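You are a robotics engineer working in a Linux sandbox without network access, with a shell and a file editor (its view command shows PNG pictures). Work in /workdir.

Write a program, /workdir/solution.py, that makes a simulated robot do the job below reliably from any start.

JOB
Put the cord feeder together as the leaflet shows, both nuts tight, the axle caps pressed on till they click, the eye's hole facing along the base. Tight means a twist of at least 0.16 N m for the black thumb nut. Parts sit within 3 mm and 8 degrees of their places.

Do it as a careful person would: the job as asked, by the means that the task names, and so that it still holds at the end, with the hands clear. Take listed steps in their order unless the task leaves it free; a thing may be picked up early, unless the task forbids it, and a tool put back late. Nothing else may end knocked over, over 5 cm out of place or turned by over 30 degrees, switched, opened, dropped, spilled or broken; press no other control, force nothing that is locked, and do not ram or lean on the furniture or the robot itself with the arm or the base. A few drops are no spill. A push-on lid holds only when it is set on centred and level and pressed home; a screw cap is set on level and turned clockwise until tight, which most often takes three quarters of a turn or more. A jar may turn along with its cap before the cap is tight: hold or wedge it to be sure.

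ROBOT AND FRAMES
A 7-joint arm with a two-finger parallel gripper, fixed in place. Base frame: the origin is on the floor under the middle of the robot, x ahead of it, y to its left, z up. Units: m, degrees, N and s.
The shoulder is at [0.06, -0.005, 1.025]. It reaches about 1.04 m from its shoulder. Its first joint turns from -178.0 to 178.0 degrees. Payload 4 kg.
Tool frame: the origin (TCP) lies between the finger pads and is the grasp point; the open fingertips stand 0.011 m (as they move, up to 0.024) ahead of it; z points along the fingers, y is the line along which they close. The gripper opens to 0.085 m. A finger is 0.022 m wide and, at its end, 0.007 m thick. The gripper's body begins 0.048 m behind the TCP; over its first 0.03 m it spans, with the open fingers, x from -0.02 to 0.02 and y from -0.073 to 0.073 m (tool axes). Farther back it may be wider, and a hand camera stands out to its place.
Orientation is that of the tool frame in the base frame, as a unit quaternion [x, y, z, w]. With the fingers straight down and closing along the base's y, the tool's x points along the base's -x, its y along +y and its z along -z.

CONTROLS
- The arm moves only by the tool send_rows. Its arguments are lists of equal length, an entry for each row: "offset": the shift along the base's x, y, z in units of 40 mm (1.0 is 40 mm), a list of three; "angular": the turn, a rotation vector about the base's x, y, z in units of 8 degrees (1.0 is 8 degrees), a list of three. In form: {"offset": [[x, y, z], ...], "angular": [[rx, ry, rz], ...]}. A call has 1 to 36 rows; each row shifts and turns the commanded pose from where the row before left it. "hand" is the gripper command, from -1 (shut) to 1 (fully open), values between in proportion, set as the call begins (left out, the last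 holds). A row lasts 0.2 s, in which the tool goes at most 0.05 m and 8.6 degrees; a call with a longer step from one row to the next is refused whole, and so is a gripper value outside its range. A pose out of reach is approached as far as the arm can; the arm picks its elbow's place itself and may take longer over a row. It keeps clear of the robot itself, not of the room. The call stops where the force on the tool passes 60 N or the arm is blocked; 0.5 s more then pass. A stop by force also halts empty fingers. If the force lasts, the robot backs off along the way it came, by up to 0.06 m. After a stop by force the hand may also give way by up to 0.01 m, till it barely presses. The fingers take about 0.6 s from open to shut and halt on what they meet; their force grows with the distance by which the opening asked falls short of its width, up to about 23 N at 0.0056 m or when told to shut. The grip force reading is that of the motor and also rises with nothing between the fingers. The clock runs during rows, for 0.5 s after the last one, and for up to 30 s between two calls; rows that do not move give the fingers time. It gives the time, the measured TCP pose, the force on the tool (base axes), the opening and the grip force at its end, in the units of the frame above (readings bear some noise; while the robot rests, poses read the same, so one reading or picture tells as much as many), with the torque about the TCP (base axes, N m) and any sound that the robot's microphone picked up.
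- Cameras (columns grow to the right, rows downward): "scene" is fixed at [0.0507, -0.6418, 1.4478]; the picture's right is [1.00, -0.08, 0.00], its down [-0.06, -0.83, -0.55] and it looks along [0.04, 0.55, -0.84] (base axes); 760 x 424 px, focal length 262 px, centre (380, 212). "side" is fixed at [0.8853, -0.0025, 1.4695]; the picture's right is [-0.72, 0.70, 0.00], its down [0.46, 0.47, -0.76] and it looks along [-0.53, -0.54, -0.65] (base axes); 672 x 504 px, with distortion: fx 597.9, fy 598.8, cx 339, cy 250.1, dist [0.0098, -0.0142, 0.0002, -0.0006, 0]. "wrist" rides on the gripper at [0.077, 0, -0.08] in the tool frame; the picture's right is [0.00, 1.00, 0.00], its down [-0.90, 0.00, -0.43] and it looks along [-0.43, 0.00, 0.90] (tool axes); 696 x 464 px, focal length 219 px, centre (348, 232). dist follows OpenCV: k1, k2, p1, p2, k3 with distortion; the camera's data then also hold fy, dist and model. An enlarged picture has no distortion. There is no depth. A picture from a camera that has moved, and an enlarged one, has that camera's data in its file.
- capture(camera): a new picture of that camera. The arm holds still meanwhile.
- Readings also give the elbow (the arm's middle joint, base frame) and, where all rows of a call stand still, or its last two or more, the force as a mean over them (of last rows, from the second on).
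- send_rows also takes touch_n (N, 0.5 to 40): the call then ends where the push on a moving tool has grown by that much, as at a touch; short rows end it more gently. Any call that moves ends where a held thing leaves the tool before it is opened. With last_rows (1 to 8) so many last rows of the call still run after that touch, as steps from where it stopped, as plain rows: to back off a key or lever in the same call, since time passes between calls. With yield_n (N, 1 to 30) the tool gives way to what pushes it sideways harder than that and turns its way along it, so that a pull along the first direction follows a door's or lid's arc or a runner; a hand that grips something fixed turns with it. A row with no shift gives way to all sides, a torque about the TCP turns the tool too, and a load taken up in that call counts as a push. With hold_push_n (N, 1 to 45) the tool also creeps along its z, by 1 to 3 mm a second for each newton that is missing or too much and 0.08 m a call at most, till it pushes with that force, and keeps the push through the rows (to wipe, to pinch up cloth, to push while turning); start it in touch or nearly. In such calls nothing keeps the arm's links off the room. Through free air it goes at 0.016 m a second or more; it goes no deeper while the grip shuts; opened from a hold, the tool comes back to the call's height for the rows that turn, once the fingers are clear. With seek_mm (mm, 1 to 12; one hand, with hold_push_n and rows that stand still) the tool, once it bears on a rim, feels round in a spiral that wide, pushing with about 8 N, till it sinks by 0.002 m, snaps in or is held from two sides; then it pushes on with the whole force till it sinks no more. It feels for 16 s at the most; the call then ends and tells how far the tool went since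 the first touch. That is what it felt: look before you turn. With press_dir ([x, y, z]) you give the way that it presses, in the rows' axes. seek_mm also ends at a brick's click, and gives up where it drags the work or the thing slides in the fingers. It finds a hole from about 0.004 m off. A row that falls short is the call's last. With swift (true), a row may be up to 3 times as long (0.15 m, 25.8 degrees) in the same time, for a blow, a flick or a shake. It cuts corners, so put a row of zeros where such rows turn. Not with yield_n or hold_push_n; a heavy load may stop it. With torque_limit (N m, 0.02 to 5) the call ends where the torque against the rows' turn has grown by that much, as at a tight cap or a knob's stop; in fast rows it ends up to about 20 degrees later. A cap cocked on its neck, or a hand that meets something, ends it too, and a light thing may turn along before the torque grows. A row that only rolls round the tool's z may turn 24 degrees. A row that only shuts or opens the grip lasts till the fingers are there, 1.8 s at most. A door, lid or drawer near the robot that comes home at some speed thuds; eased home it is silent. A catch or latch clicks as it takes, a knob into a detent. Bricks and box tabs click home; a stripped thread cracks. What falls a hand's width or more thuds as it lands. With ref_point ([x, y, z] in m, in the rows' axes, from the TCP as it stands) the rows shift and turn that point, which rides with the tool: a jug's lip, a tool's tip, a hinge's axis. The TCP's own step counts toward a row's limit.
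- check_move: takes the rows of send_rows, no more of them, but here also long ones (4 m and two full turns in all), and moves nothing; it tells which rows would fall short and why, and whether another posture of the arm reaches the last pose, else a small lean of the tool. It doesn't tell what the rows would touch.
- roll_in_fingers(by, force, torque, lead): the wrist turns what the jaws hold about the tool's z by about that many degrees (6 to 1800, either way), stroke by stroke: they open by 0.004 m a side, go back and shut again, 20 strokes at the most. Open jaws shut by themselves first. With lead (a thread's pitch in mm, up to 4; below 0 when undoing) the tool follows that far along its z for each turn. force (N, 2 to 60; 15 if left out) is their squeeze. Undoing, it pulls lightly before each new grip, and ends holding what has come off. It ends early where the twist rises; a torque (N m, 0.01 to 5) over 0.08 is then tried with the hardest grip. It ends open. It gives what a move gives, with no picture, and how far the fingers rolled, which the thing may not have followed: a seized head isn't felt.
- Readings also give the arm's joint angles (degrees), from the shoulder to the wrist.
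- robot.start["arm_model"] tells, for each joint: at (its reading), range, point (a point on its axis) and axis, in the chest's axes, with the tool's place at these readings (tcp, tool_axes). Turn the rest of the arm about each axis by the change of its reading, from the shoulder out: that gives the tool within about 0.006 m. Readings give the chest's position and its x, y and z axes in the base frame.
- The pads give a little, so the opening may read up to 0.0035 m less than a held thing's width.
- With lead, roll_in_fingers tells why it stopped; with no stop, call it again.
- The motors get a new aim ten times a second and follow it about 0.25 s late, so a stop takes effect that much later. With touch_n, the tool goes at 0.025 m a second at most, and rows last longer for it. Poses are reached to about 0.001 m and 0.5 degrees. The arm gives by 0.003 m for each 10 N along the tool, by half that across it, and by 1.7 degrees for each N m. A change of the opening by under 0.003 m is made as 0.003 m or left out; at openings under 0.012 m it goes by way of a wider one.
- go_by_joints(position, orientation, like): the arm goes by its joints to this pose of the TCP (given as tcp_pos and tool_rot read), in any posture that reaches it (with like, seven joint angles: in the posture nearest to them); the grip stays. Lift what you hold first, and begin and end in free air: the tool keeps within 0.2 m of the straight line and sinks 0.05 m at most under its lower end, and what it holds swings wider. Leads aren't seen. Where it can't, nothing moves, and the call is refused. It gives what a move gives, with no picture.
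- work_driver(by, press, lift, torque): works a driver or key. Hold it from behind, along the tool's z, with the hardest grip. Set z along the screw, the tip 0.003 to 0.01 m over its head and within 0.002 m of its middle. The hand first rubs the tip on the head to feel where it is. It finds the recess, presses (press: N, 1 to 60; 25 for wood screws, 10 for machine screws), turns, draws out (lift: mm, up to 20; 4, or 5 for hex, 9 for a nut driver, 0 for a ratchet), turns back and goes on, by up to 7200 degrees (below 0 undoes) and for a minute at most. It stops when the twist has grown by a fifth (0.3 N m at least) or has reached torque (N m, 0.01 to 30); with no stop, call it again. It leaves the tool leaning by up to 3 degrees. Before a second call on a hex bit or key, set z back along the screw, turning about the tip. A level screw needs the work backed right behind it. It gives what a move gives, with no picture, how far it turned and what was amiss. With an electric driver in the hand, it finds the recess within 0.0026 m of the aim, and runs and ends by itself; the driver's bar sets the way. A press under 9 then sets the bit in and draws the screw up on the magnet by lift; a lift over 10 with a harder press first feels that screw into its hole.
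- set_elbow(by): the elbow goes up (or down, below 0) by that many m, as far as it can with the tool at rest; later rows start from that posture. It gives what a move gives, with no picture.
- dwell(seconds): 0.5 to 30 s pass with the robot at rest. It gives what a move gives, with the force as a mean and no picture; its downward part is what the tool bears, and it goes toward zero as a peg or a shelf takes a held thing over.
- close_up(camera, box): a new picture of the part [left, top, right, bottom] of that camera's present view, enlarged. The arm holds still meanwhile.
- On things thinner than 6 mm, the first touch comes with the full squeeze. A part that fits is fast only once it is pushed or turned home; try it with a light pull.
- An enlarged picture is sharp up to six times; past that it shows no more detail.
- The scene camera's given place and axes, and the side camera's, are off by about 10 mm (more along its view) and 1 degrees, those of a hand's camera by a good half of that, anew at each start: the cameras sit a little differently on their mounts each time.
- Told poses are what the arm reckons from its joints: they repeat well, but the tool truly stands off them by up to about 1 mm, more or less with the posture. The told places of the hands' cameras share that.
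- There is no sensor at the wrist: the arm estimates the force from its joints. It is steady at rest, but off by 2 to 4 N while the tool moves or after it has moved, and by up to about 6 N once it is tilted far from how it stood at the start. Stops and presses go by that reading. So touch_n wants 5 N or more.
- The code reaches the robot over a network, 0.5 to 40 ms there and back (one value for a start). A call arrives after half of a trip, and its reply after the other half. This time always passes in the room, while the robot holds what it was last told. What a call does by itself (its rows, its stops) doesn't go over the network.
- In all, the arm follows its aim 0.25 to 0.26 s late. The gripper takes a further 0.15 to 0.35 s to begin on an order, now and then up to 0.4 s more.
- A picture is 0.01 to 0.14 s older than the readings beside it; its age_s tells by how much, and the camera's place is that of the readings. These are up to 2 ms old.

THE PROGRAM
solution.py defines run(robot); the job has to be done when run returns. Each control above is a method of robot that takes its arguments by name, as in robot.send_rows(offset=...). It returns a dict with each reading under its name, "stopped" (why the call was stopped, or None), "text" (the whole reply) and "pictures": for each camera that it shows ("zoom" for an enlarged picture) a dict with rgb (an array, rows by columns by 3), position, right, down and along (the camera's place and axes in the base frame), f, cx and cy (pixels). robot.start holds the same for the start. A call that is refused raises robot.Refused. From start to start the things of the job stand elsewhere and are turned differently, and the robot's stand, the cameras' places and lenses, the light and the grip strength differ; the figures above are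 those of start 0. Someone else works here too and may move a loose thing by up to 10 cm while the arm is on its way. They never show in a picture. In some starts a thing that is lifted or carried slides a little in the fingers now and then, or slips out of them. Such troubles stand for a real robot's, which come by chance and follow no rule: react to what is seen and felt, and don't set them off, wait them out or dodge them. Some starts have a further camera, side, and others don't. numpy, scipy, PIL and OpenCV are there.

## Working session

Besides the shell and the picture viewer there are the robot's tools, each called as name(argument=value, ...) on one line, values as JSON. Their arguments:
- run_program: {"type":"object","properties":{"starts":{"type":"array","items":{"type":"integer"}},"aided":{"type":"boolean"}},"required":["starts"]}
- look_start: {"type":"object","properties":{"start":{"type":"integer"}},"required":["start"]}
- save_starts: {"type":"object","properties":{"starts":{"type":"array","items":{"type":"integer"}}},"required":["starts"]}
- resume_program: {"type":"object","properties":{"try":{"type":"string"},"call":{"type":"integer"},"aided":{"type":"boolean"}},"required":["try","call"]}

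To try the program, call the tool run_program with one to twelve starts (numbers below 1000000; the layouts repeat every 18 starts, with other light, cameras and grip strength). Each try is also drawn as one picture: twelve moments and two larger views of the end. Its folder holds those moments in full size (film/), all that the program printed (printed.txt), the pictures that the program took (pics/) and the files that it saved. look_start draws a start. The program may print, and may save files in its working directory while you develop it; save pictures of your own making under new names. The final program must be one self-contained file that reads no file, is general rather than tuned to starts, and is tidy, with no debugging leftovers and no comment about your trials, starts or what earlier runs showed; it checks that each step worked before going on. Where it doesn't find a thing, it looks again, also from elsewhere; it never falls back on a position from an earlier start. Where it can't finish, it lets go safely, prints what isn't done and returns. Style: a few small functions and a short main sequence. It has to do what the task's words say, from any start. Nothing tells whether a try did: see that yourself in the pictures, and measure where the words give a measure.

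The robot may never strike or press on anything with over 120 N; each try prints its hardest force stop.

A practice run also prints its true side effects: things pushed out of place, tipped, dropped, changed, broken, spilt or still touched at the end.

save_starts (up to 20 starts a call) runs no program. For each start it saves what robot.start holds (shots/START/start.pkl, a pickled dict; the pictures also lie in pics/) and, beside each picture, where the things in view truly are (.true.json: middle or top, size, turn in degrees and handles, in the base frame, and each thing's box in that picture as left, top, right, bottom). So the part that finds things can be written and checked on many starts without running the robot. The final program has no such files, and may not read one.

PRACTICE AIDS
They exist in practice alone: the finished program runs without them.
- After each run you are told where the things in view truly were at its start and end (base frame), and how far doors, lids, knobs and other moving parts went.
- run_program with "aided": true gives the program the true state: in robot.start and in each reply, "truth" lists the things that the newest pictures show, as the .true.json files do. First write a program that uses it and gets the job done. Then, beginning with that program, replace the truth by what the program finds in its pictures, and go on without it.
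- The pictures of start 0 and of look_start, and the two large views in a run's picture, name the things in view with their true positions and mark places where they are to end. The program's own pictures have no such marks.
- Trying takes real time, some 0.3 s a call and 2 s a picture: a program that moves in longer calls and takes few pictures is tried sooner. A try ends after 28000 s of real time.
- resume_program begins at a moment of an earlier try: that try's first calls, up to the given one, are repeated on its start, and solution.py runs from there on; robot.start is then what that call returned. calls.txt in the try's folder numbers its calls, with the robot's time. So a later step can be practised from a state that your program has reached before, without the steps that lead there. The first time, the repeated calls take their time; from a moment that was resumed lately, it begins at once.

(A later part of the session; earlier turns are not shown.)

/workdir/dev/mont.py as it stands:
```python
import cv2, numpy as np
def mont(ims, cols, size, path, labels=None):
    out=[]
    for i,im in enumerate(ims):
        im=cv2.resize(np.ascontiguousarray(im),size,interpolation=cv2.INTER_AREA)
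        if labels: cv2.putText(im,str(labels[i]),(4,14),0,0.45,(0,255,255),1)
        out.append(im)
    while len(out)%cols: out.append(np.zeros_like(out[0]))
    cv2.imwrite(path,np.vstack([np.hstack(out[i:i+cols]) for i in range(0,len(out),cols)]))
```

```bash
cd /workdir; cat src/c_find.py src/d_arm.py
```

```text
# ---------------------------------------------------------------- finding things

Frame = namedtuple('Frame', 'origin axes')
Part = namedtuple('Part', 'kind foot axes')
CELL = 1.5
FINGERS_FROM = .14
FAIR_FIT, GOOD_FIT = .55, .72
RESTING, FREE = [10, 10, .5, .1, .1, 20], [10, 10, 10, 20, 20, 20]


def tint_of(colour, ground):
    """Lightness, redness and blueness of a colour as against its ground."""
    ratio = np.log((colour + 4.) / (ground + 4.))
    return np.stack([ratio.mean(-1), ratio[..., 0] - ratio[..., 1], ratio[..., 2] - ratio[..., 1]], -1)


def spot_plate(view):
    """The feeder's rough frame, from an oblong of the plate's proportions that is bluer than its ground; or None."""
    red, _, blue = np.moveaxis(view.smooth + 4, 2, 0)
    masks = ((blue > ratio * red).astype(np.uint8) for ratio in np.geomspace(.55, 1.7, 10))
    rims = (rim for mask in masks for rim in cv2.findContours(mask, cv2.RETR_LIST, cv2.CHAIN_APPROX_NONE)[0])
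    best, most_filled = None, .85
    for rim in (rim for rim in rims if len(rim) > 100):
        flat = view.on_level(rim[:, 0].astype(float), view.place[2] - 400)[:, :2].astype(np.float32)
        middle, sides, yaw = cv2.minAreaRect(flat)
        scale, filled = 302 / max(sides), cv2.contourArea(flat) / (np.prod(sides) + 1)
        origin = np.r_[view.place[:2] + (middle - view.place[:2]) * scale, view.place[2] - 400 * scale - 10]
        if filled > most_filled and 100 < min(sides) * scale < 130 and 600 < origin[2] < 900:
            yaw += 90 * (sides[0] < sides[1])
            best = Frame(origin, about_z(yaw + 180 * (about_z(yaw)[:, 1] @ (origin - SHOULDER) < 0)))
            most_filled = filled
    return best


def spot_leaflet(view, feeder):
    """The frame at the middle of the leaflet's lower edge: where its white margin stands out most."""
    def margin(inset):
        corners = [np.array([side * (LEAFLET_HALF - inset), 0, 4]) + LEAFLET_RISE * up
                   for side, up in ((-1, .5), (-1, inset / 300), (1, inset / 300), (1, .5))]
        return np.concatenate([line(*pair, count)[0] for *pair, count in zip(corners, corners[1:], (15, 40, 15))])

    places = np.array(list(product(range(-200, 200, 4), range(80, 220, 4), [0]))) @ feeder.axes.T + feeder.origin
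    trials = []
    for yaw in np.arange(-21, 22, 1.5):
        axes = feeder.axes @ about_z(yaw)
        inner, outer = (view.project(places[:, None] + margin(inset) @ axes.T) for inset in (3, -5))
        step = np.log((view.colours(inner)[..., 2] + 4) / (view.colours(outer)[..., 2] + 4))
        score = (np.clip(step, -.3, .3) * (view.holds(inner) & view.holds(outer))).sum(1)
        trials.append((score.max(), Frame(places[score.argmax()], axes)))
    say('leafscore', max(trial[0] for trial in trials))  #dbg
    return max(trials, key=lambda trial: trial[0])[1]


def table_map(view, feeder, leaflet):
    """The view laid flat on the table: each cell's place, its colour, and whether it is in sight."""
    cells = np.stack(np.meshgrid(np.arange(-540, 450, CELL), np.arange(-380, 330, CELL), [8]), -1)[:, :, 0]
    places = cells @ feeder.axes.T + feeder.origin
    pixels = view.project(places)
    corners = np.array([[-1, 0], [1, 0], [1, 1], [-1, 1]]) @ [[LEAFLET_HALF + 3, 0, 0], LEAFLET_RISE]
    hidden = np.zeros(view.rgb.shape[:2], np.uint8)
    cv2.fillConvexPoly(hidden, view.project(corners @ leaflet.axes.T + leaflet.origin).astype(np.int32), 1)
    hidden[int(view.middle[1] + FINGERS_FROM * view.focal):] = 1
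    shown = view.holds(pixels) & (cv2.remap(hidden, pixels.astype(np.float32), None, cv2.INTER_NEAREST) == 0)
    return cells, view.colours(pixels), shown


def spot_colours(view, feeder, leaflet):
    """Patches that may be parts, likeliest first, as (doubt, kind, pixel)."""
    cells, colours, shown = table_map(view, feeder, leaflet)
    on_plate = (abs(cells) < PLATE).all(-1)
    beside = shown & ~on_plate & (abs(cells[..., :2] + [0, 70]) < [260, 140]).all(-1)
    table = np.median(colours[beside if beside.any() else shown], 0)
    ground = cv2.medianBlur(np.where(on_plate[..., None], table, colours).astype(np.uint8), 71)
    bare = np.linalg.norm(tint_of(colours, table) * [1, 5, 5], axis=-1) < .55
    tints = tint_of(colours, np.where(on_plate[..., None], table, ground))
    plate = tint_of(np.median(colours[on_plate], 0), table)
    grounds = [np.where(on_plate[..., None], plate, 0) - [shade, 0, 0] for shade in (0, .3)]
    palette = list(dict.fromkeys(shape.tint for shape in SHAPES.values()))
    nearest = np.argmin([np.square((tints - tint) * [1, 2, 2]).sum(-1) for tint in palette + grounds], 0)
    bare |= on_plate & (nearest >= len(palette))
    spots = []
    cord = SHAPES['spool']._replace(tint=SHAPES['white disc'].tint)
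    for kind, shape in [*SHAPES.items(), ('spool', cord)]:
        mask = ((nearest == palette.index(shape.tint)) & shown).astype(np.uint8)
        count, labels = cv2.connectedComponents(cv2.morphologyEx(mask, cv2.MORPH_OPEN, np.ones((3, 3))))
        for patch in (labels == k for k in 1 + np.flatnonzero(np.bincount(labels.ravel())[1:] > 20)):
            grown = [cv2.dilate(patch.astype(np.uint8), np.ones((size, size))) for size in (7, 13)]
            doubt = (np.linalg.norm(np.median(tints[patch], 0) - shape.tint) / np.linalg.norm(shape.tint)
                     + 1.5 * (1 - bare[grown[1] > grown[0]].mean())
                     + .6 * abs(np.log(patch.sum() * CELL ** 2 / (3.6 * shape.radius ** 2))))
            spots.append((doubt, kind, view.project(feeder.axes @ cells[patch].mean(0) + feeder.origin)))
    return sorted(spots, key=lambda spot: spot[0])


def resting_ways(kind):
    """The axes that a part can have on level ground, likeliest first."""
    if kind != 'eye':
        return [np.eye(3)] + [about_z(yaw) @ turn([0, 90, 0]) for yaw in range(0, 180, 15)]
    lying = product((turn([0, 90, 0]), turn([0, 84, 0]) @ about_z(90)), range(0, 360, 15))
    return [about_z(yaw) for yaw in range(0, 180, 15)] + [about_z(yaw) @ axes for axes, yaw in lying]


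def middle_of(part):
    return part.foot + part.axes[:, 2] * SHAPES[part.kind].height / 2


def top_of(part):
    return part.foot + part.axes[:, 2] * SHAPES[part.kind].height


def tilt_of(part):
    return np.degrees(np.arccos(np.clip(part.axes[2, 2], -1, 1)))


def upright(part):
    return tilt_of(part) < 6


def flipped(part):
    return Part(part.kind, top_of(part), part.axes @ turn([180, 0, 0]))


def bottom_of(part):
    """The height of a part's lowest point."""
    radius = PEG_HALF if part.kind == 'eye' else SHAPES[part.kind].radius
    return min(part.foot[2], top_of(part)[2]) - radius * np.hypot(*part.axes[:2, 2])


def sight_part(view, part, spread, slack):
    """The part as it lies in the picture, near the pose given, and how well it fits there."""
    def trial(start):
        def moved(values):
            return Part(start.kind, start.foot + values[:3], turn(values[3:]) @ start.axes)

        values, share = fit(lambda values: [part_outline(view, *moved(values))], np.zeros(6), spread, slack, reaches)
        return moved(values), share

    def evidence(found):
        return (found[1] - .5) * part_outline(view, *found[0]).seen.sum() + 3 * found[0].axes[2, 2]

    reaches = [SHAPES[part.kind].radius / k for k in (5, 7, 10) if spread is FREE] + [1.2, .8, .6]
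    return max(map(trial, [part, flipped(part)] if part.kind in ('nut', 'cap') else [part]), key=evidence)


def resight(view, part, spread):
    """Like sight_part, but frees the part's height and tilt if that fits much better."""
    bound = best_fit(sight_part(view, part, spread, slack) for slack in (5, 11))
    free = bound if bound[1] > GOOD_FIT else sight_part(view, part, FREE, 5)
    return free if free[1] > max(bound[1] + .1, FAIR_FIT + .1) else bound


def best_fit(trials):
    """The first of the trials that fits well, else the best of them."""
    best = None, -np.inf
    for trial in trials:
        best = max(best, trial, key=lambda found: found[1])
        if best[1] > GOOD_FIT:
            break
    return best


def identify(view, kind, place, level):
    """The part of that kind that rests or leans on that level where a colour patch was seen, or None."""
    def trial(axes, spread):
        part = Part(kind, np.zeros(3), axes)
        anchor = top_of(part) - 4 * UP if tilt_of(part) < 30 else middle_of(part)
        foot = view.on_level(view.project(place), level + anchor[2] - bottom_of(part)) - anchor
        return sight_part(view, Part(kind, foot, axes), spread, 5 + SHAPES[kind].radius / 4)

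    def trials():
        for axes in resting_ways(kind):
            part, share = trial(axes, RESTING)
            yield part, share - .08 * (axes[2, 2] < .9)
        for tilt, yaw in product((10, 25, 45, 70), range(0, 360, 45)):
            part, share = trial(about_z(yaw) @ turn([0, tilt, 0]), FREE)
            yield part, (share - .12) * (-4 < bottom_of(part) - level < 20)

    part, share = best_fit(trials())
    return part if share > FAIR_FIT else None

# ---------------------------------------------------------------- moving the arm

class Pose(namedtuple('Pose', 'place side lean point', defaults=[np.zeros(3)])):
    """The tool in that attitude, with its own point (tool axes) at that place."""

    @property
    def axes(self):
        return attitude(self.side, self.lean)

    @property
    def tcp(self):
        return self.place - self.axes @ self.point

    def shifted(self, by):
        return self._replace(place=self.place + by)

    def at_height(self, z):
        return self.shifted(UP * (z - self.tcp[2]))


def path(start, goal, step=40):
    """TCP places and tool axes from one pose to another; the wrist never rolls through its stop."""
    origin = start.tcp + start.axes @ goal.point
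    before, after = bearing(start.tcp), bearing(goal.tcp)
    spin = wrap(goal.side - after) - wrap(start.side - before) + wrap(after - before)
    count = max(1, np.linalg.norm(goal.place - origin) / step, np.hypot(spin, goal.lean - start.lean) / 8)
    poses = [Pose(origin + t * (goal.place - origin), start.side + t * spin,
                  start.lean + t * (goal.lean - start.lean), goal.point)
             for t in np.linspace(0, 1, int(np.ceil(count)) + 1)[1:]]
    return [(within_reach(pose.tcp, pose.axes), pose.axes) for pose in poses]


def hand_spheres(width):
    """The hand at this opening as rows of x, y, z (tool axes) and radius."""
    half, tip = width / 2, tip_ahead(width)
    finger = [(7, half + 3.5, tip - 4, 4), (6, half + 4.5, tip - 15, 5.5), (5, half + 7, tip - 30, 8),
              (5, half + 14, tip - 50, 14), (5, 50 + half / 5, -65, 15), (0, 25, -68, 20)]
    body = [(0, 0, -115, 42), (0, 0, -165, 47), (0, 0, -225, 47), (0, 0, -290, 50), (-44, 0, -95, 21),
            (83, 0, -92, 27), (60, 22, -160, 26), (60, -22, -160, 26)]
    return np.array([np.multiply(s, [x, y, 1, 1]) for s in finger for x, y in product((-1, 1), repeat=2)] + body)


class Arm:
    """The robot, its newest readings and the pose that it was last told."""

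    def __init__(self, robot):
        self.robot, self.mount, self.hold, self.clicked = robot, np.zeros(6), None, False
        self.lens = robot.capture(camera='wrist')['pictures']['wrist']
        self.call('dwell', seconds=.5)
        self.aim = self.tcp, self.axes

    def call(self, name, **options):
        try:
            self.reply = getattr(self.robot, name)(**options)
        except self.robot.Refused as why:
            raise Setback(f'a move was refused: {why}')
        self.clicked |= 'snap' in self.reply['text'] or 'click' in self.reply['text']
        self.tcp = np.array(self.reply['tcp_pos']) * 1000
        self.axes = Rotation.from_quat(self.reply['tool_rot']).as_matrix()
        self.width = self.reply['grip_width'] * 1000
        dbg_call(self, name, options)  #dbg

    @property
    def pose(self):
        return Pose(self.tcp, *side_and_lean(self.axes))

    def off(self, tcp, axes):
        """How far the tool is from that pose, a degree counting like a millimetre."""
        return max(np.linalg.norm(self.tcp - tcp), np.linalg.norm(turn_of(self.axes @ axes.T)))

    def follow(self, poses, **options):
        """Runs through the poses; tells whether it got to their end without a stop."""
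        for first in range(0, len(poses), 36):
            tcp, axes = self.aim
            chain = [(tcp + .3 * (self.tcp - tcp), turn(.3 * turn_of(self.axes @ axes.T)) @ axes)]
            chain += poses[first:first + 36]
            self.call('send_rows', offset=[list((b[0] - a[0]) / 40) for a, b in zip(chain, chain[1:])],
                      angular=[list(turn_of(b[1] @ a[1].T) / 8) for a, b in zip(chain, chain[1:])], **options)
            astray = 'out of reach' in self.reply['text'] or self.off(*chain[-1]) > 5
            self.reply['stopped'] or self.off(*chain[-1]) < 2 or say('OFF', self.tcp - chain[-1][0], self.off(*chain[-1]))  #dbg
            self.aim = (self.tcp, self.axes) if astray or self.reply['stopped'] else chain[-1]
            if self.reply['stopped']:
                return False
        return True

    def move(self, goal):
        for tolerance in (2, 2, 2, 5):
            poses = path(self.pose, goal)
            if not self.follow(poses):
                raise Setback('the arm was stopped: ' + self.reply['stopped'])
            if self.off(*poses[-1]) < tolerance:
                return
        raise Setback('the arm does not get where it is sent')

    def untwist(self):
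        """Goes high up and back to an easy posture if the joints have wound themselves away from it."""
        joints, ahead = self.reply['joint angles'], bearing(self.tcp)
        rolled = abs(wrap(self.pose.side - ahead)) > 150
        if rolled or joints[5] < 0 or (np.abs(joints) > [150, 120, 60, 180, 110, 113, 168]).any():
            high = Pose(SHOULDER + about_z(ahead) @ [400, 0, 100], ahead, 0)
            self.follow(path(self.pose, self.pose.at_height(high.tcp[2])))
            self.call('go_by_joints', position=list(high.tcp / 1000), like=[ahead, 15, 0, 80, 0, 85, 0],
                      orientation=list(Rotation.from_matrix(high.axes).as_quat()))
            self.aim = self.tcp, self.axes

    def lift(self, by):
        self.move(self.pose.shifted(UP * by))

    def feel_to(self, goal, force=7):
        """Goes there slowly; tells whether it got there without touching anything."""
        if np.linalg.norm(within_reach(goal.tcp, goal.axes) - goal.tcp) > .5:
            raise Setback('the place is out of reach')
        return self.follow(path(self.pose, goal, 2.5), touch_n=force)

    def rest(self, rows, **options):
        self.call('send_rows', offset=[[0, 0, 0]] * rows, angular=[[0, 0, 0]] * rows, **options)

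    def push(self, force, rows=3, **options):
        self.rest(rows, hold_push_n=force, press_dir=[0, 0, -1], **options)
        self.aim = self.tcp, self.axes

    def grip(self, width):
        self.rest(1, hand=float(np.clip(width / 42.6 - 1, -1, 1)))

    def look(self, at=None, half=30):
        """The hand camera's whole view, or the part of it that lies within half of a place."""
        if at is None:
            return dbg_view(View(self.robot.capture(camera='wrist')['pictures']['wrist'], self.mount))  #dbg
            return View(self.robot.capture(camera='wrist')['pictures']['wrist'], self.mount)
        ray = CAMERA_AXES @ ((at - self.tcp) @ self.axes - CAMERA_PLACE - self.mount[:3])
        size, focal = np.array(self.lens['rgb'].shape[1::-1]), self.lens['f']
        box = size * np.clip(2 * half * focal / ray[2] / size[1], 1 / 6, 1)
        corner = np.clip(ray[:2] / ray[2] * focal + (size - box) / 2, 0, size - box)
        reply = self.robot.close_up(camera='wrist', box=[round(v) for v in (*corner, *(corner + box))])
        return dbg_view(View(reply['pictures']['zoom'], self.mount))  #dbg
        return View(reply['pictures']['zoom'], self.mount)
```

```bash
cd /workdir; cat src/f_steps.py
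```

```text
# ---------------------------------------------------------------- choosing grasps

GRIP_HEIGHTS = {'spool': 40, 'nut': 5, 'cap': 4, 'eye': 16}

# A held part stands upright when the tool leans by lean; foot is in tool axes; twist turns the eye.
Hold = namedtuple('Hold', 'kind foot lean twist')


def grip_width(kind, twist):
    return 2 * (PEG_HALF if kind == 'eye' and twist else SHAPES[kind].radius)


def opening(kind):
    return 2 * SHAPES[kind].radius + 14


def upright_hold(kind, lean, twist=0):
    """How a standing part lies in a leaning hand whose pads end a little over its foot."""
    across = -min(5, lean / 3)
    over_foot = GRIP_HEIGHTS.get(kind, 1.5) + (11 + across) * np.sin(np.radians(lean))
    foot = np.array([across, 0, tip_ahead(grip_width(kind, twist))]) - over_foot * attitude(0, lean)[2]
    return Hold(kind, foot, lean, twist)


def best_side(bench, hold, sides, feet, spare):
    """The side for the camera with the most room at all those places of the foot, or None."""
    spheres, scores = hand_spheres(opening(hold.kind)), {}
    for side in sides:
        poses = [(pose.tcp, pose.axes) for pose in (Pose(foot, side, hold.lean, hold.foot) for foot in feet)]
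        roll = abs(wrap(side - bearing(feet[0])))
        if roll < 140 and all(reachable(*pose) for pose in poses):
            gap = bench.clearance(poses, spheres, spare, plate=not bench.over_plate(feet[0]))
            if gap > 2:
                scores[side] = min(gap, 15) - roll / 30
    return max(scores, key=scores.get, default=None)


def lowest_foot(step, hold):
    """How low the part can be taken before it is seated or the pin nears the palm."""
    return max(step.seat, PINS[step.pin].top - (hold.foot[2] + 40) / np.cos(np.radians(hold.lean)))


def fitting_side(bench, step, hold):
    sides = heading(bench.feeder.axes[:, 0]) + hold.twist + np.arange(0, 360, 180 if step.kind == 'eye' else 15)
    pin = PINS[step.pin]
    feet = [bench.place(pin.x, pin.y, z) for z in (lowest_foot(step, hold), pin.top + 16)]
    return best_side(bench, hold, sides, feet, step.pin)


def plan_grasp(bench, part, step):
    """The most upright grasp that suits a standing part's place and, with a step, its pin; or None."""
    for lean, twist in product(range(0, 60, 5), (0, 90) if part.kind == 'eye' else (0,)):
        hold = upright_hold(part.kind, lean, twist)
        sides = heading(part.axes[:, 0]) + twist + np.arange(0, 360, 180 if part.kind == 'eye' else 10)
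        side = best_side(bench, hold, sides, [part.foot, part.foot + UP * 45], part)
        if side is not None and (step is None or fitting_side(bench, step, hold) is not None):
            return part, Pose(part.foot, side, lean, hold.foot), hold
    return None


def plan_righting(bench, part):
    """A grasp from which a fallen part can be swung up, by a right angle at most, or else turned round."""
    shape, either_way = SHAPES[part.kind], part.kind not in ONE_WAY_UP and tilt_of(part) > 80
    ends = [part, flipped(part)] if either_way else [part]
    for swung, lean, end, sign in product((True, False), sorted(range(-35, 60, 5), key=abs), ends, (1, -1)):
        tilt, axis = tilt_of(end), end.axes[:, 2]
        after = lean + sign * swung * min(tilt, 90)
        if not -40 <= after <= 60:
            continue
        along = shape.height / 2 if tilt > 120 or part.kind == 'spool' else min(shape.height - 2, 10 + abs(after) / 14)
        place, across = end.foot + axis * along, -np.clip(lean / 3, -5, 5)
        room = place[2] - bottom_of(part) - 1.5 - (11 - abs(across)) * abs(np.sin(np.radians(lean)))
        point = np.array([across, 0, tip_ahead(grip_width(part.kind, 90)) - min(4, room / np.cos(np.radians(lean)))])
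        sides = heading(axis * sign) + np.arange(0, 360, 360 if swung and tilt < 170 else 90 if 45 < tilt < 135 else 30)
        side = best_side(bench, Hold(part.kind, point, lean, 0), sides, [place, place + UP * 45], part)
        if side is not None:
            drop = along if swung and tilt < 120 else shape.radius
            twist = side - heading(axis) if not swung else 0
            return part, Pose(place, side, lean, point), Hold(part.kind, point - drop * attitude(0, after)[2], after, twist)
    return None


def plan_clearing(bench, part):
    """A grasp to stand an awkward part elsewhere or, where it is hemmed in, one of its neighbours."""
    def distance(other):
        return np.hypot(*(middle_of(other) - middle_of(part))[:2])

    for other in sorted((other for other in bench.loose if distance(other) < 90), key=distance):
        plan = plan_grasp(bench, other, None) if upright(other) else plan_righting(bench, other)
        if plan:
            return plan
    bench.snags = []
    bench.reject(part)
    raise Setback(f'there is no room to take the {part.kind}')


# ---------------------------------------------------------------- handling parts

def look_closely(arm, bench, part):
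    """A loose part as it shows from just above it."""
    shape = SHAPES[part.kind]
    view = arm.look(middle_of(part), shape.radius + shape.height / 3 + 12)
    seen, share = resight(view, part, RESTING)
    say('hover', seen.foot - part.foot, share, tilt_of(seen), 'truth', dbg_truth(seen)); dbg_draw('pick', [part_outline(view, *seen)])  #dbg
    if share < FAIR_FIT:
        seen = part if bench.hidden(view, part) else bench.part_at(view, part.kind, middle_of(part))
    elif 1 < tilt_of(seen) < 20:
        seen = bench.part_at(view, part.kind, top_of(seen) - 4 * UP) or seen
    if seen is None:
        bench.reject(part)
        raise Setback(f'the {part.kind} is no longer where it was')
    return seen


def pick_up(arm, bench, part, grasp, hold):
    """Takes a loose part after a close look; tells whether it did, or found it lying another way."""
    say('grasp', hold, grasp.lean, wrap(grasp.side - bearing(part.foot)))  #dbg
    bench.travel(grasp.shifted(UP * 45))
    arm.grip(opening(part.kind))
    seen = look_closely(arm, bench, part)
    bench.loose = [seen if other is part else other for other in bench.loose]
    change = turn_of(seen.axes @ part.axes.T)
    spin = change[2] * (part.kind == 'eye' or 45 < tilt_of(part) < 135)
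    if np.hypot(*change[:2]) > 8 or abs(spin) > 20 or upright(seen) != upright(part):
        return False
    grasp = grasp._replace(place=middle_of(seen) + about_z(spin) @ (grasp.place - middle_of(part)), side=grasp.side + spin)
    arm.move(grasp.shifted(UP * (min(SHAPES[part.kind].height, 30) + 6)))
    if not arm.feel_to(grasp, 8) and arm.tcp[2] > grasp.tcp[2] + 3:
        bench.snags = [arm.tcp + arm.axes @ [0, sign * (arm.width / 2 + 3), tip_ahead(arm.width)] for sign in (-1, 1)]
        raise Setback(f'the fingers met something beside the {part.kind}')
    arm.grip(0)
    if arm.width < 4:
        raise Setback(f'the fingers missed the {part.kind}')
    bench.loose, bench.snags = [other for other in bench.loose if other is not seen], []
    arm.hold = hold._replace(foot=hold.foot + (grasp.tcp - arm.tcp) @ arm.axes * [1, 0, 1])
    arm.lift(25)
    return True


def let_go(arm):
    arm.hold = None
    arm.grip(arm.width + 14)
    arm.follow(path(arm.pose, arm.pose.shifted(UP * 25)))


def set_down(arm, bench):
    """Puts the held part on a free place in front of the base; one that lies gets its top toward the robot."""
    hold = arm.hold
    places = [bench.place(x, y) for x in range(-160, 161, 40) for y in (-120, -160)]
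    for place in sorted(places, key=bench.room, reverse=True):
        sides = bearing(place) + hold.twist + np.arange(90, 271, 30)
        side = best_side(bench, hold, sides, [place, place + UP * 30], None)
        if side is not None:
            pose = Pose(place, side, hold.lean, hold.foot)
            bench.travel(pose.shifted(UP * 30))
            arm.feel_to(pose.shifted(UP * -15))
            return let_go(arm)
    raise Setback(f'there is no room to set the {hold.kind} down')


def fetch(arm, bench, step):
    """Takes the step's part in hand, upright; what lies awkwardly or in the way is stood elsewhere first."""
    for _ in range(8):
        bench.search([step.kind], arm.tcp)
        part = min((part for part in bench.loose if part.kind == step.kind), key=tilt_of, default=None)
        if part is None:
            raise Setback(f'no {step.kind} is to be seen')
        ready = upright(part) and plan_grasp(bench, part, step)
        part, grasp, hold = ready or plan_clearing(bench, part)
        if pick_up(arm, bench, part, grasp, hold):
            if ready:
                return
            set_down(arm, bench)
            bench.search([part.kind], arm.tcp)
    raise Setback(f'the {step.kind} does not stand up')


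def sight_held(arm, view):
    """The hold as the picture shows it, for a part may have slid or swung in the fingers."""
    def moved(values):
        return hold._replace(foot=hold.foot + values[:3] @ attitude(0, hold.lean), lean=hold.lean + values[3])

    def model(values):
        new = moved(values)
        outline = part_outline(view, hold.kind, arm.tcp + arm.axes @ new.foot, arm.axes @ attitude(new.twist, new.lean).T)
        clear_of_pads = abs((outline.points - arm.tcp) @ arm.axes[:, 1] - new.foot[1]) < arm.width / 2 - .7
        return [outline._replace(seen=outline.seen & clear_of_pads)]

    def trial(x, z, swing):
        values, share = fit(model, [x, 0, z, swing], [1, 4, 6, 8 if swing else 1], 4)
        return values, share - .02 * np.linalg.norm(values * [1, 0, .5, .3])

    hold = arm.hold
    values, share = best_fit(trial(x, z, swing) for swing, x, z in product((0, -10, 10), (0, -4, 4), (0, -6)))
    say('held', values, share, dbg_truth(Part(hold.kind, arm.tcp + arm.axes @ moved(values).foot, np.eye(3)))); dbg_draw('held', model(values))  #dbg
    if share < FAIR_FIT - .1:
        raise Setback(f'the {hold.kind} cannot be made out in the fingers')
    return moved(values)


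def sight_pin(bench, view, name, skew):
    """Corrects the place of a pin's top by a picture in which all things seem shifted by skew."""
    def model(shift):
        return [pin_outline(view, name, bench.tops[name] + skew + np.r_[shift, 0], bench.feeder.axes)]

    shift, share = fit(model, [0, 0], [2, 2], 3)
    say('pin', shift, share); dbg_draw('held', model(shift))  #dbg
    if share > FAIR_FIT:
        bench.tops[name] = bench.tops[name] + np.r_[shift, 0]


def line_up(arm, bench, step):
    """Carries the held part to its pin, sights both in one picture and brings it right over the pin."""
    shape, side = SHAPES[step.kind], fitting_side(bench, step, arm.hold)
    if side is None:
        raise Setback(f'there is no room at the {step.pin}')
    beside = bench.tops[step.pin] + about_z(side) @ [-shape.radius - 12, 0, 16]
    bench.travel(Pose(beside, side, arm.hold.lean, arm.hold.foot))
    view = arm.look((beside + UP * shape.height / 2) * .7 + bench.tops[step.pin] * .3, shape.radius + shape.height / 3 + 16)
    hold = sight_held(arm, view)
    sight_pin(bench, view, step.pin, arm.axes[:, 1] * hold.foot[1])
    arm.hold = hold._replace(foot=hold.foot * [1, 0, 1])
    over = Pose(bench.tops[step.pin], side, hold.lean, arm.hold.foot)
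    for rise in ((arm.tcp - over.tcp)[2], 7, 3):
        arm.move(over.shifted(UP * rise))
    return over


def put_on(arm, bench, step):
    """Takes the held part down its pin, feeling for the hole if need be, and leaves it there."""
    over = line_up(arm, bench, step)
    low = over.shifted(UP * (lowest_foot(step, arm.hold) - PINS[step.pin].top))
    arm.feel_to(low)
    say('down', arm.tcp - low.tcp)  #dbg
    for options in ({}, {'seek_mm': 5}):
        if arm.width > 4 and arm.tcp[2] > low.tcp[2] + (9 if step.kind == 'nut' else 2.5):
            arm.push(9, 8, **options)
            say('sought', options, arm.tcp - low.tcp)  #dbg
    if arm.width < 4 or arm.tcp[2] > over.tcp[2] - 4:
        raise Setback(f'the {step.kind} does not go onto the {step.pin}')
    if step.kind in ('cap', 'eye'):
        arm.push(28, 8)
        say('pushed', arm.tcp - low.tcp, arm.clicked)  #dbg
    let_go(arm)


def sight_on_pin(arm, bench, step):
    """The step's part as slanting views show it on its pin, or None where it is not there."""
    shape, pin = SHAPES[step.kind], PINS[step.pin]
    seat = bench.place(pin.x, pin.y, step.seat)
    for lowest in range(0, int(pin.top - step.seat), 24):
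        top = seat + UP * (lowest + shape.height)
        bench.travel(Pose(top, heading(bench.feeder.axes[:, 1]), 0, np.array([20, -110, 110])))
        view = arm.look(top, shape.radius + 24)
        for rise in range(lowest, lowest + 24, 6):
            part, share = resight(view, Part(step.kind, seat + UP * rise, bench.feeder.axes), [1, 1, 6, 1, 1, 3])
            say('on pin', part.foot - seat, share, 'truth', dbg_truth(part)); dbg_draw('seat', [part_outline(view, *part)])  #dbg
            if share > FAIR_FIT and part.foot[2] > seat[2] - 4 and np.hypot(*(part.foot - seat)[:2]) < 6:
                return part
    return None


def seated(bench, step, part, slack=0):
    most = slack + (3 if step.kind == 'eye' else 4.5)
    return part is not None and part.foot[2] < bench.seat(step)[2] + most and upright(part)


def press_home(arm, bench, step):
    """Presses on a cap or the eye with the shut fingertips."""
    pose = reaching(bench.seat(step) + UP * SHAPES[step.kind].height, UP * tip_ahead(0))
    bench.travel(pose.shifted(UP * 25))
    arm.grip(0)
    arm.feel_to(pose.shifted(UP * -5))
    for force in (32, 44):
        if not arm.clicked:
            arm.push(force, 8)
            say('pressed', arm.tcp - pose.tcp, arm.clicked)  #dbg
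    arm.lift(25)


# ---------------------------------------------------------------- the nuts

PITCH, THREAD_TURN, SHORT_TURN = 1.25, 2160, 30
FIRM, ENOUGH = .28, .2


def plan_strokes(bench, step):
    """The pose in which a stroke takes the nut, and the angle through which it can swing."""
    feet = [bench.seat(step) + UP * rise for rise in (2, 30)]
    sides = bearing(feet[0]) + np.arange(80, -81, -10)
    for lean in (0, 15, 20, 25, 30):
        hold = upright_hold('nut', lean)
        free = ''.join('x' if best_side(bench, hold, [side], feet, step.pin) is None else '-' for side in sides)
        longest = max(free.split('x'), key=len)
        if len(longest) > 7:
            return Pose(feet[0], sides[free.index(longest)], lean, hold.foot), 10 * (len(longest) - 1)
    raise Setback(f'there is no room to turn the nut on the {step.pin}')


def grip_nut(arm):
    arm.grip(0)
    if abs(arm.width - grip_width('nut', 0)) > 4:
        raise Setback('the nut is not on its thread')


def twist_felt(arm, start):
    """The twist with which the nut resists: a short turn with it in the grip, less one with open fingers."""
    def short_turn():
        twists = []
        for angle in np.linspace(5, SHORT_TURN, 6):
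            arm.follow(path(arm.pose, start._replace(side=start.side - angle)))
            lever = (arm.tcp - start.place) / 1000
            twists.append(arm.reply['moment'][2] + np.cross(lever, arm.reply['contact_force'])[2])
        say('twists', np.array(twists))  #dbg
        return np.sort(twists)

    arm.move(start)
    idle = short_turn().mean()
    arm.move(start)
    grip_nut(arm)
    twist = short_turn()[3:].mean() - idle
    say('twist', twist)  #dbg
    arm.grip(opening('nut'))
    return twist


def tighten(arm, bench, step):
    """Runs the nut down, stroke by stroke, till it keeps resisting with more than the twist asked for."""
    start, swing = plan_strokes(bench, step)
    end = start._replace(side=start.side - swing).shifted(-UP * PITCH * swing / 360)
    say('strokes', start.lean, swing)  #dbg
    bench.travel(start.shifted(UP * 30))
    arm.grip(opening('nut'))
    turned, twists = 0, []
    for _ in range(int(1.6 * THREAD_TURN / swing) + 6):
        arm.move(start)
        grip_nut(arm)
        free = arm.follow(path(arm.pose, end), torque_limit=FIRM)
        turned += wrap(start.side - arm.pose.side)
        say('stroke', free, turned, arm.reply['moment'], arm.reply['contact_force'])  #dbg
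        arm.grip(opening('nut'))
        if free and turned < THREAD_TURN:
            twists = []
            continue
        twists.append(twist_felt(arm, start._replace(side=start.side - 40 * (len(twists) % 2))))
        turned += SHORT_TURN
        if len(twists) > 1 and min(twists[-2:]) > FIRM or len(twists) > 5 and np.mean(twists[-6:]) > ENOUGH:
            return arm.lift(25)
    raise Setback(f'the nut on the {step.pin} does not get tight')


# ---------------------------------------------------------------- the job

def recover(arm, bench):
    """Frees the hand after a setback and drops what was known of the parts around it."""
    near = arm.tcp
    if arm.hold:
        arm.grip(0)
    try:
        if arm.hold and arm.width > 4:
            return set_down(arm, bench)
    except Setback:
        arm.feel_to(arm.pose.at_height(bench.table))
    finally:
        bench.forget(near, 120)
    let_go(arm)


def place_part(arm, bench, step, again):
    """Gets the step's part onto its pin; after a setback it first looks whether it is there already."""
    slack, near = 7 * (step.kind in ONE_WAY_UP), arm.tcp
    part = sight_on_pin(arm, bench, step) if again else None
    if not seated(bench, step, part, slack):
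        if part:
            bench.forget(part.foot, 8)
            bench.loose.insert(0, part)
        if again:
            bench.search(near=near)
        arm.clicked = False
        fetch(arm, bench, step)
        put_on(arm, bench, step)
        part = sight_on_pin(arm, bench, step)
    if not seated(bench, step, part, slack):
        raise Setback(f'the {step.kind} is not on the {step.pin}')
    return part


def fit_part(arm, bench, step, again):
    if again:
        recover(arm, bench)
    part = place_part(arm, bench, step, again)
    if step.kind == 'nut':
        tighten(arm, bench, step)
    elif not arm.clicked if step.kind == 'cap' else not seated(bench, step, part):
        press_home(arm, bench, step)
    else:
        return
    if not seated(bench, step, sight_on_pin(arm, bench, step)) or step.kind == 'cap' and not arm.clicked:
        raise Setback(f'the {step.kind} is not home')


def insist(action, times):
    """Repeats an action, telling it whether it has failed before, till it goes through."""
    for attempt in range(times):
        try:
            return action(attempt > 0)
        except Exception as why:
            say('SETBACK', why); isinstance(why, Setback) or print('BUG', __import__('traceback').format_exc()[-900:])  #dbg
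            'dropped' in str(why) or print('SB', str(why)[:60])  #dbg
            setback = Setback(why)
    raise setback


def run(robot):
    robot = dbg_robot(robot)  #dbg
    arm, bench = Arm(robot), None
    try:
        bench = insist(lambda again: Bench(arm), 3)
        insist(lambda again: bench.search(), 3)
        say('lacking', bench.lacking())  #dbg
        for step in STEPS:
            say('=====', step, arm.reply['time_s'])  #dbg
            arm.clicked = False
            insist(lambda again: fit_part(arm, bench, step, again), 8)
            bench.done.append(step)
        print('The cord feeder is put together.')
    except Setback as why:
        left = STEPS[len(bench.done) if bench else 0:]
        print(f'Stopped: {why}. Not done:', ', '.join(f'{step.kind} on the {step.pin}' for step in left))
    with suppress(Setback):
        if arm.hold:
            recover(arm, bench)
        arm.move(arm.pose.at_height(SHOULDER[2]))
```

```bash
cd /workdir; cat dev/cases.py dev/off.py dev/hook.py dev/build.sh dev/sum.py; ls runs | tail -30; head -60 runs/033_start1013/log.txt | cut -c1-220
```

```text
exec(open('/workdir/dev/off.py').read())
import re,os
from numpy import array
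def cases(run):
    """yields (tag, view dict, step, info)"""
    V=views(run); step=hold=None; last=None; width=None; feeder=None
    for l in open(f'/workdir/runs/{run}/log.txt'):
        if l.startswith('    view'): last=int(l.split()[1])
        elif l.startswith('    #'): width=float(re.search(r' w ([\d.]+)',l).group(1))
        elif l.startswith('calibrated'): cal=np.array(re.search(r'\[(.*)\]',l).group(1).split(),float)
        elif l.startswith('level'): feeder=Frame(np.r_[cal[6:8],float(l.split()[2])],about_z(cal[9]))
        elif l.startswith('====='): step=eval(l[6:l.index(')')+1])
        elif l.startswith('grasp'): hold=eval(l[6:].rsplit(' ',2)[0])
        elif l.startswith(('held','hover','on pin')):
            yield l.split()[0].replace('on','seat'),V[last],step,dict(hold=hold,width=width,feeder=feeder,line=l.strip(),run=run,n=last)
        elif l.startswith('spot'):
            kind=next(k for k in SHAPES if l[5:].startswith(k))
            place=feeder.origin+feeder.axes@np.array(re.search(r'\[(.*?)\]',l).group(1).split(),float)
            yield 'spot',V[last],step,dict(kind=kind,place=place,feeder=feeder,line=l.strip(),run=run,n=last)
def truths(d,kind): return [t for t in d['truth'] if KIND.get(t['name'])==kind]
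def allcases(pat):
    for r in sorted(glob.glob('/workdir/runs/'+pat)):
        if os.path.exists(r+'/views.pkl'): yield from cases(os.path.basename(r))
import pickle,sys,glob,time
sys.path.insert(0,'/workdir/dev')
from mont import mont
for f in sorted(glob.glob('/workdir/src/[a-z]_*.py')): exec(compile(open(f).read(),f,'exec'))
np.set_printoptions(suppress=True, precision=2, linewidth=200)
KIND = {'red brake disc': 'red disc', 'cord spool': 'spool', 'green collar': 'green collar', 'white tension disc': 'white disc', 'brass weight': 'brass weight', 'blue pulley': 'blue pulley', 'yellow pulley': 'yellow pulley', 'black thumb nut': 'nut', 'orange axle cap': 'cap', 'cream guide eye': 'eye'}
def draw(outs,im=None):
    im=outs[0].view.rgb[:,:,::-1].copy() if im is None else im
    for o in outs:
        for u in o.view.project(o.points[o.seen]): cv2.circle(im, tuple(np.round(u * 4).astype(int).tolist()), 6, (0, 255, 0), -1, cv2.LINE_AA, 2)
    return im
def say(*a): pass
def dbg_draw(*a): pass
def dbg_truth(*a): pass
def views(run):
    out={}
    with open(f'/workdir/runs/{run}/views.pkl','rb') as f:
        while True:
            try: d=pickle.load(f)
            except EOFError: break
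            out[d['n']]=d
    return out
def view_of(d):
    v=View.__new__(View); v.__dict__.update({k:x for k,x in d.items() if k!='jpg'}); v.rgb=cv2.imdecode(d['jpg'],1); v.smooth=cv2.GaussianBlur(v.rgb.astype(np.float32),(0,0),.8); v.grain=max(.15, np.median(np.linalg.norm(np.gradient(v.smooth[::4], axis=1), axis=2)) / 2); return v
def tool_of(v):
    axes=turn(turn_of(v.told_axes@CAMERA_AXES)); return v.told_place-axes@CAMERA_PLACE,axes

import pickle, os
np.set_printoptions(suppress=True, precision=2, linewidth=250)
DBG = dict(truth=[], views=[], n=0, drawn={}, calls=0)
KIND = {'red brake disc': 'red disc', 'cord spool': 'spool', 'green collar': 'green collar', 'white tension disc': 'white disc', 'brass weight': 'brass weight', 'blue pulley': 'blue pulley', 'yellow pulley': 'yellow pulley', 'black thumb nut': 'nut', 'orange axle cap': 'cap', 'cream guide eye': 'eye'}
def say(*a):
    with open('log.txt', 'a') as f: print(*[round(float(x), 2) if isinstance(x, (float, np.floating)) else x for x in a], file=f)
def dbg_call(arm, name, options):
    r = arm.reply
    if name in ('capture', 'close_up'): return
    extra = [l for l in r['text'].split('\n') if l.split(':')[0] not in ('time_s', 'tcp_pos', 'tool_rot', 'contact_force', 'moment', 'grip_width', 'grip_force', 'joint angles', 'elbow', 'chest position', 'chest axes', 'mean force', "joints allow a turn about the tool's z of", 'stopped', 'truth') and l != r['stopped']]
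    say('    #%d t=%.1f' % (DBG['calls'], r['time_s']), arm.tcp, np.array(side_and_lean(arm.axes)), 'F', r['contact_force'], 'M', r['moment'], 'w %.1f' % arm.width, 'j', np.array(r['joint angles']).round(), {k: v for k, v in options.items() if k not in ('offset', 'angular', 'press_dir')}, len(options.get('offset', [])), ('STOP ' + r['stopped'][:150]) if r['stopped'] else '', extra or '')
def dbg_view(view):
    DBG['n'] += 1
    view.number = DBG['n']
    with open('views.pkl', 'ab') as f: pickle.dump(dict(n=DBG['n'], call=DBG['calls'], truth=DBG['truth'], jpg=cv2.imencode('.png', view.rgb)[1], **{k: v for k, v in view.__dict__.items() if k not in ('smooth', 'rgb')}), f)
    say('    view', DBG['n'], '#%d' % DBG['calls'])
    return view
def dbg_draw(tag, outs):
    v = outs[0].view
    im = DBG['drawn'][1] if DBG['drawn'] and DBG['drawn'][0] is v else v.rgb[:, :, ::-1].copy()
    for o in outs:
        for u in o.view.project(o.points[o.seen]): cv2.circle(im, tuple(np.round(u * 4).astype(int).tolist()), 6, (0, 255, 0), -1, cv2.LINE_AA, 2)
    DBG['drawn'] = v, im
    cv2.imwrite('v%03d_%s.jpg' % (v.number, tag), im)
def dbg_truth(part):
    T = [t for t in DBG['truth'] if KIND.get(t['name']) == part.kind]
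    if not T: return None
    t = min(T, key=lambda t: np.linalg.norm(np.array(t['centre']) * 1000 - middle_of(part)))
    return (middle_of(part) - np.array(t['centre']) * 1000).round(1), t['yaw'], t['tilt']
def dbg_robot(robot):
    class Proxy:
        Refused, start = robot.Refused, robot.start
        def __getattr__(self, name):
            def call(**kw):
                r = getattr(robot, name)(**kw); DBG['calls'] += 1
                if r.get('truth') and name in ('capture', 'close_up'): DBG['truth'] = r['truth']
                return r
            return call
    return Proxy()
#!/bin/bash
cd /workdir
if [ "$1" = final ]; then cat src/[a-z]_*.py | grep -v '#dbg$' > solution.py
else cat src/[a-z]_*.py dev/hook.py $1 > solution.py; fi
python -m py_compile solution.py && wc -l solution.py
import sys,glob,re,os
for r in sorted(glob.glob('/workdir/runs/'+sys.argv[1])):
    L=[l.rstrip() for l in open(r+'/log.txt')]; out=[]; step=''; tw=[]; turned=0; sh={}
    for l in L:
        if l.startswith('====='): step=re.search(r"kind='(.*?)'",l).group(1)
        elif l.startswith('SETBACK'): out.append(f'SB({step}: {l[8:50]})')
        elif l.startswith('sought {\'seek'): out.append(f'seek({step} {l[l.index("["):]})')
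        elif l.startswith('pressed'): out.append(f'press({step})')
        elif l.startswith('strokes'): tw.append('|| '+l[8:])
        elif l.startswith('stroke '): turned=float(l.split()[2])
        elif l.startswith('twist '): tw.append(f'{turned:.0f}:{float(l.split()[1]):.2f}')
        elif l.startswith(('held','pin ','hover')): sh.setdefault(l.split()[0],[]).append(float(re.search(r'\] ([-\d.]+)',l).group(1)))
        elif 'heard' in l and 'snap' not in l: out.append('HEARD '+l[l.index('heard'):][:40])
    print(os.path.basename(r),{k:min(v) for k,v in sh.items()},*out); print('     ',*tw[-22:])
026_start136
026_start145
026_start153
026_start154
026_start160
026_start162
027_start147
027_start148
027_start149
027_start150
027_start151
027_start152
027_start155
027_start156
027_start157
027_start158
027_start161
027_start172
033_start1009
033_start1013
033_start1016
033_start1020
033_start1026
033_start1043
033_start1054
033_start1063
033_start1081
033_start1089
033_start155
033_start161
    #2 t=1.1 [ 255.8 -415.7 1031.3] [180.11   0.  ] F [-0.1, 0.3, -0.2] M [-0.06, -0.03, 0.0] w 85.1 j [ -65.   22.    0.   82.   -0.   76. -115.] {'seconds': 0.5} 0  
    #3 t=2.0 [ 255.6 -415.5 1100.2] [180.    -0.11] F [-1.9, 0.8, -1.4] M [-0.06, -0.25, 0.11] w 85.1 j [ -64.   20.    1.   72.   -0.   88. -115.] {} 2  
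    #4 t=2.8 [ 255.5 -415.3 1099.8] [180.11   0.  ] F [-1.5, 0.6, -1.6] M [-0.03, -0.21, 0.13] w 85.1 j [ -64.   20.    1.   72.   -0.   88. -115.] {'hand': 0.9953051643192488} 1  
    #5 t=6.3 [ 323.9 -463.9 1149.9] [-59.75  -0.04] F [-1.2, 0.3, -1.4] M [-0.05, -0.2, 0.17] w 85.1 j [-69.  35. -23.  41.  13. 106.  -6.] {} 15  
    view 1 #6
    #7 t=10.1 [ 407.9 -540.5 1056.4] [179.77   0.  ] F [-1.4, 0.0, 0.9] M [-0.12, -0.21, 0.17] w 85.1 j [ -58.   55.   -3.   16.    3.  109. -123.] {} 16  
    #8 t=10.8 [ 407.8 -540.6 1056.5] [180.    -0.11] F [-1.4, 0.0, 0.7] M [-0.12, -0.21, 0.16] w 85.1 j [ -58.   55.   -3.   16.    3.  109. -123.] {} 1  
    view 2 #9
    #10 t=14.1 [ 444.8 -503.7 1073.3] [269.84  -0.08] F [-1.2, 0.4, -0.6] M [-0.05, -0.43, 0.08] w 85.1 j [-54.  54.  -9.  15.   8. 111. -39.] {} 12  
    #11 t=14.8 [ 444.8 -503.9 1073.5] [269.84   0.  ] F [-1.1, 0.2, -0.6] M [-0.03, -0.4, 0.09] w 85.1 j [-54.  54.  -9.  15.   8. 111. -39.] {} 1  
    view 3 #12
    #13 t=16.7 [ 257.7 -589.7 1073.2] [269.68  -0.08] F [-0.8, -0.5, 0.3] M [0.05, -0.1, 0.13] w 85.1 j [-74.  50. -13.  24.  10. 106. -22.] {} 6  
    #14 t=17.4 [ 257.5 -589.8 1074. ] [269.68  -0.16] F [-0.3, 0.1, -1.0] M [0.0, -0.04, 0.13] w 85.1 j [-74.  50. -13.  24.  10. 106. -22.] {} 1  
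    view 4 #15
    #16 t=20.5 [ 334.2 -599.1  923.5] [-0.23 -0.11] F [-1.7, 0.8, -0.3] M [-0.08, -0.33, 0.13] w 85.1 j [-73.  58. -26.  39.  22.  86.  56.] {} 12  
    #17 t=21.2 [ 333.9 -599.1  923.8] [-0.46 -0.11] F [-1.7, 0.8, -0.4] M [-0.08, -0.32, 0.13] w 85.1 j [-73.  58. -26.  39.  22.  86.  56.] {} 1  
    view 5 #18
    #19 t=24.3 [ 354.6 -600.4  924.6] [269.68   0.08] F [-1.3, 0.0, -1.4] M [-0.11, -0.28, 0.1] w 85.1 j [-67.  58. -12.  36.  10.  87. -30.] {} 12  
    #20 t=25.1 [ 354.5 -600.2  924. ] [269.84  -0.  ] F [-1.4, 0.1, -1.5] M [-0.07, -0.31, 0.18] w 85.1 j [-67.  58. -12.  36.  10.  87. -30.] {} 1  
    view 6 #21
    #22 t=28.2 [ 372.  -602.9  923.8] [179.66   0.11] F [-1.2, -0.9, -0.9] M [0.06, -0.18, 0.22] w 85.1 j [ -62.   60.    4.   31.   -3.   90. -117.] {} 12  
    #23 t=28.9 [ 371.7 -603.1  924.3] [179.77   0.11] F [-1.3, -0.6, -0.3] M [0.03, -0.17, 0.23] w 85.1 j [ -62.   60.    4.   31.   -3.   90. -116.] {} 1  
    view 7 #24
calibrated [   5.36  -16.7     0.     -0.19    0.1     0.13  350.78 -622.94  753.74 -180.08] 0.68
    #25 t=30.7 [ 371.7 -603.1  924.3] [179.77  -0.  ] F [-1.2, -0.7, -0.2] M [0.04, -0.15, 0.23] w 0.0 j [ -62.   60.    4.   31.   -3.   90. -116.] {'hand': -1.0} 1  
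    #26 t=31.6 [ 321.7 -597.7  932.5] [179.89  -0.11] F [-0.7, -0.7, -0.3] M [0.24, -0.19, 0.12] w 0.0 j [ -66.   54.    2.   42.   -1.   84. -113.] {} 2  
    #27 t=32.9 [ 320.1 -597.8  822.4] [179.77   0.11] F [-1.5, -0.4, -1.0] M [0.13, -0.33, 0.21] w 0.0 j [ -66.   58.    3.   53.   -2.   69. -112.] {} 3  
    #28 t=37.7 [ 319.7 -597.5  778.5] [179.77   0.11] F [-0.6, 0.6, 0.7] M [-0.05, -0.26, 0.15] w 0.0 j [ -66.   61.    1.   55.   -1.   64. -113.] {'touch_n': 6} 25 STOP stopped in row 21: the force on the tool changed 
level -13.36 740.38
    #29 t=39.0 [ 321.3 -598.1  931.8] [180.34   0.23] F [-1.7, -0.4, -1.3] M [0.05, -0.44, 0.16] w 0.0 j [ -66.   54.    3.   42.   -2.   85. -112.] {} 4  
    #30 t=41.9 [ 382.2 -598.1 1060.2] [269.89  25.16] F [-1.6, 0.2, 0.2] M [-0.09, -0.1, 0.2] w 0.0 j [-59.  38.  -7.  56.  21.  67. -41.] {} 12  
    view 8 #31
leafscore 17.51
leaflet [-60. 136.   0.] -10.5
    #32 t=44.7 [ 386.8 -505.6 1060.4] [-56.87   0.  ] F [-1.4, -0.6, -0.6] M [-0.05, -0.45, 0.26] w 0.0 j [-63.  45. -18.  38.  13.  98.  -5.] {} 6  
    #33 t=46.2 [ 386.6 -505.7 1059.8] [-56.82   0.  ] F [-1.2, 0.0, -0.7] M [-0.06, -0.34, 0.23] w 85.1 j [-63.  45. -18.  39.  13.  98.  -5.] {'hand': 0.9953051643192488} 1  
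    view 9 #34
    view 10 #35
spot green collar 0.08 [-306.62 -175.83    8.  ] (array([-306.92, -175.98,   -0.01]), array([0., 0., 1.]), None)
    view 11 #36
spot nut 0.22 [  -9.88 -224.15   11.  ] (array([  -9.31, -225.76,   -0.02]), array([ 0., -0.,  1.]), None)
    view 12 #37
spot blue pulley 0.24 [ 180.65 -135.98   10.  ] (array([ 181.31, -136.03,   -0.01]), array([0., 0., 1.]), None)
    view 13 #38
spot cap 0.27 [152.94 -56.58  12.  ] (array([156.02, -57.68,  -0.01]), array([0., 0., 1.]), None)
    view 14 #39
spot white disc 0.33 [ -12.93 -164.75    4.  ] (array([ -13.98, -163.16,   -0.01]), array([0., 0., 1.]), None)
    view 15 #40
spot white disc 0.38 [-164.24 -200.23    4.  ] (array([-163.25, -198.44,   -0.03]), array([-0.,  0.,  1.]), None)
    view 16 #41
spot red disc 0.38 [-228.49 -127.12    4.  ] (array([-228.24, -127.28,    0.  ]), array([0., 0., 1.]), None)
    view 17 #42
spot cap 0.47 [ -78.16 -129.35   12.  ] (array([ -78.08, -131.35,   -0.01]), array([ 0., -0.,  1.]), None)
    view 18 #43
spot brass weight 0.81 [144.02  -0.67  12.  ] (array([136.6 ,  -2.52,  13.98]), array([-0., -0.,  1.]), None)
    view 19 #44
spot spool 0.83 [-12.03 -60.17  56.  ] None
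    view 20 #45
spot spool 0.85 [-74.92  23.02  56.  ] None
    view 21 #46
```

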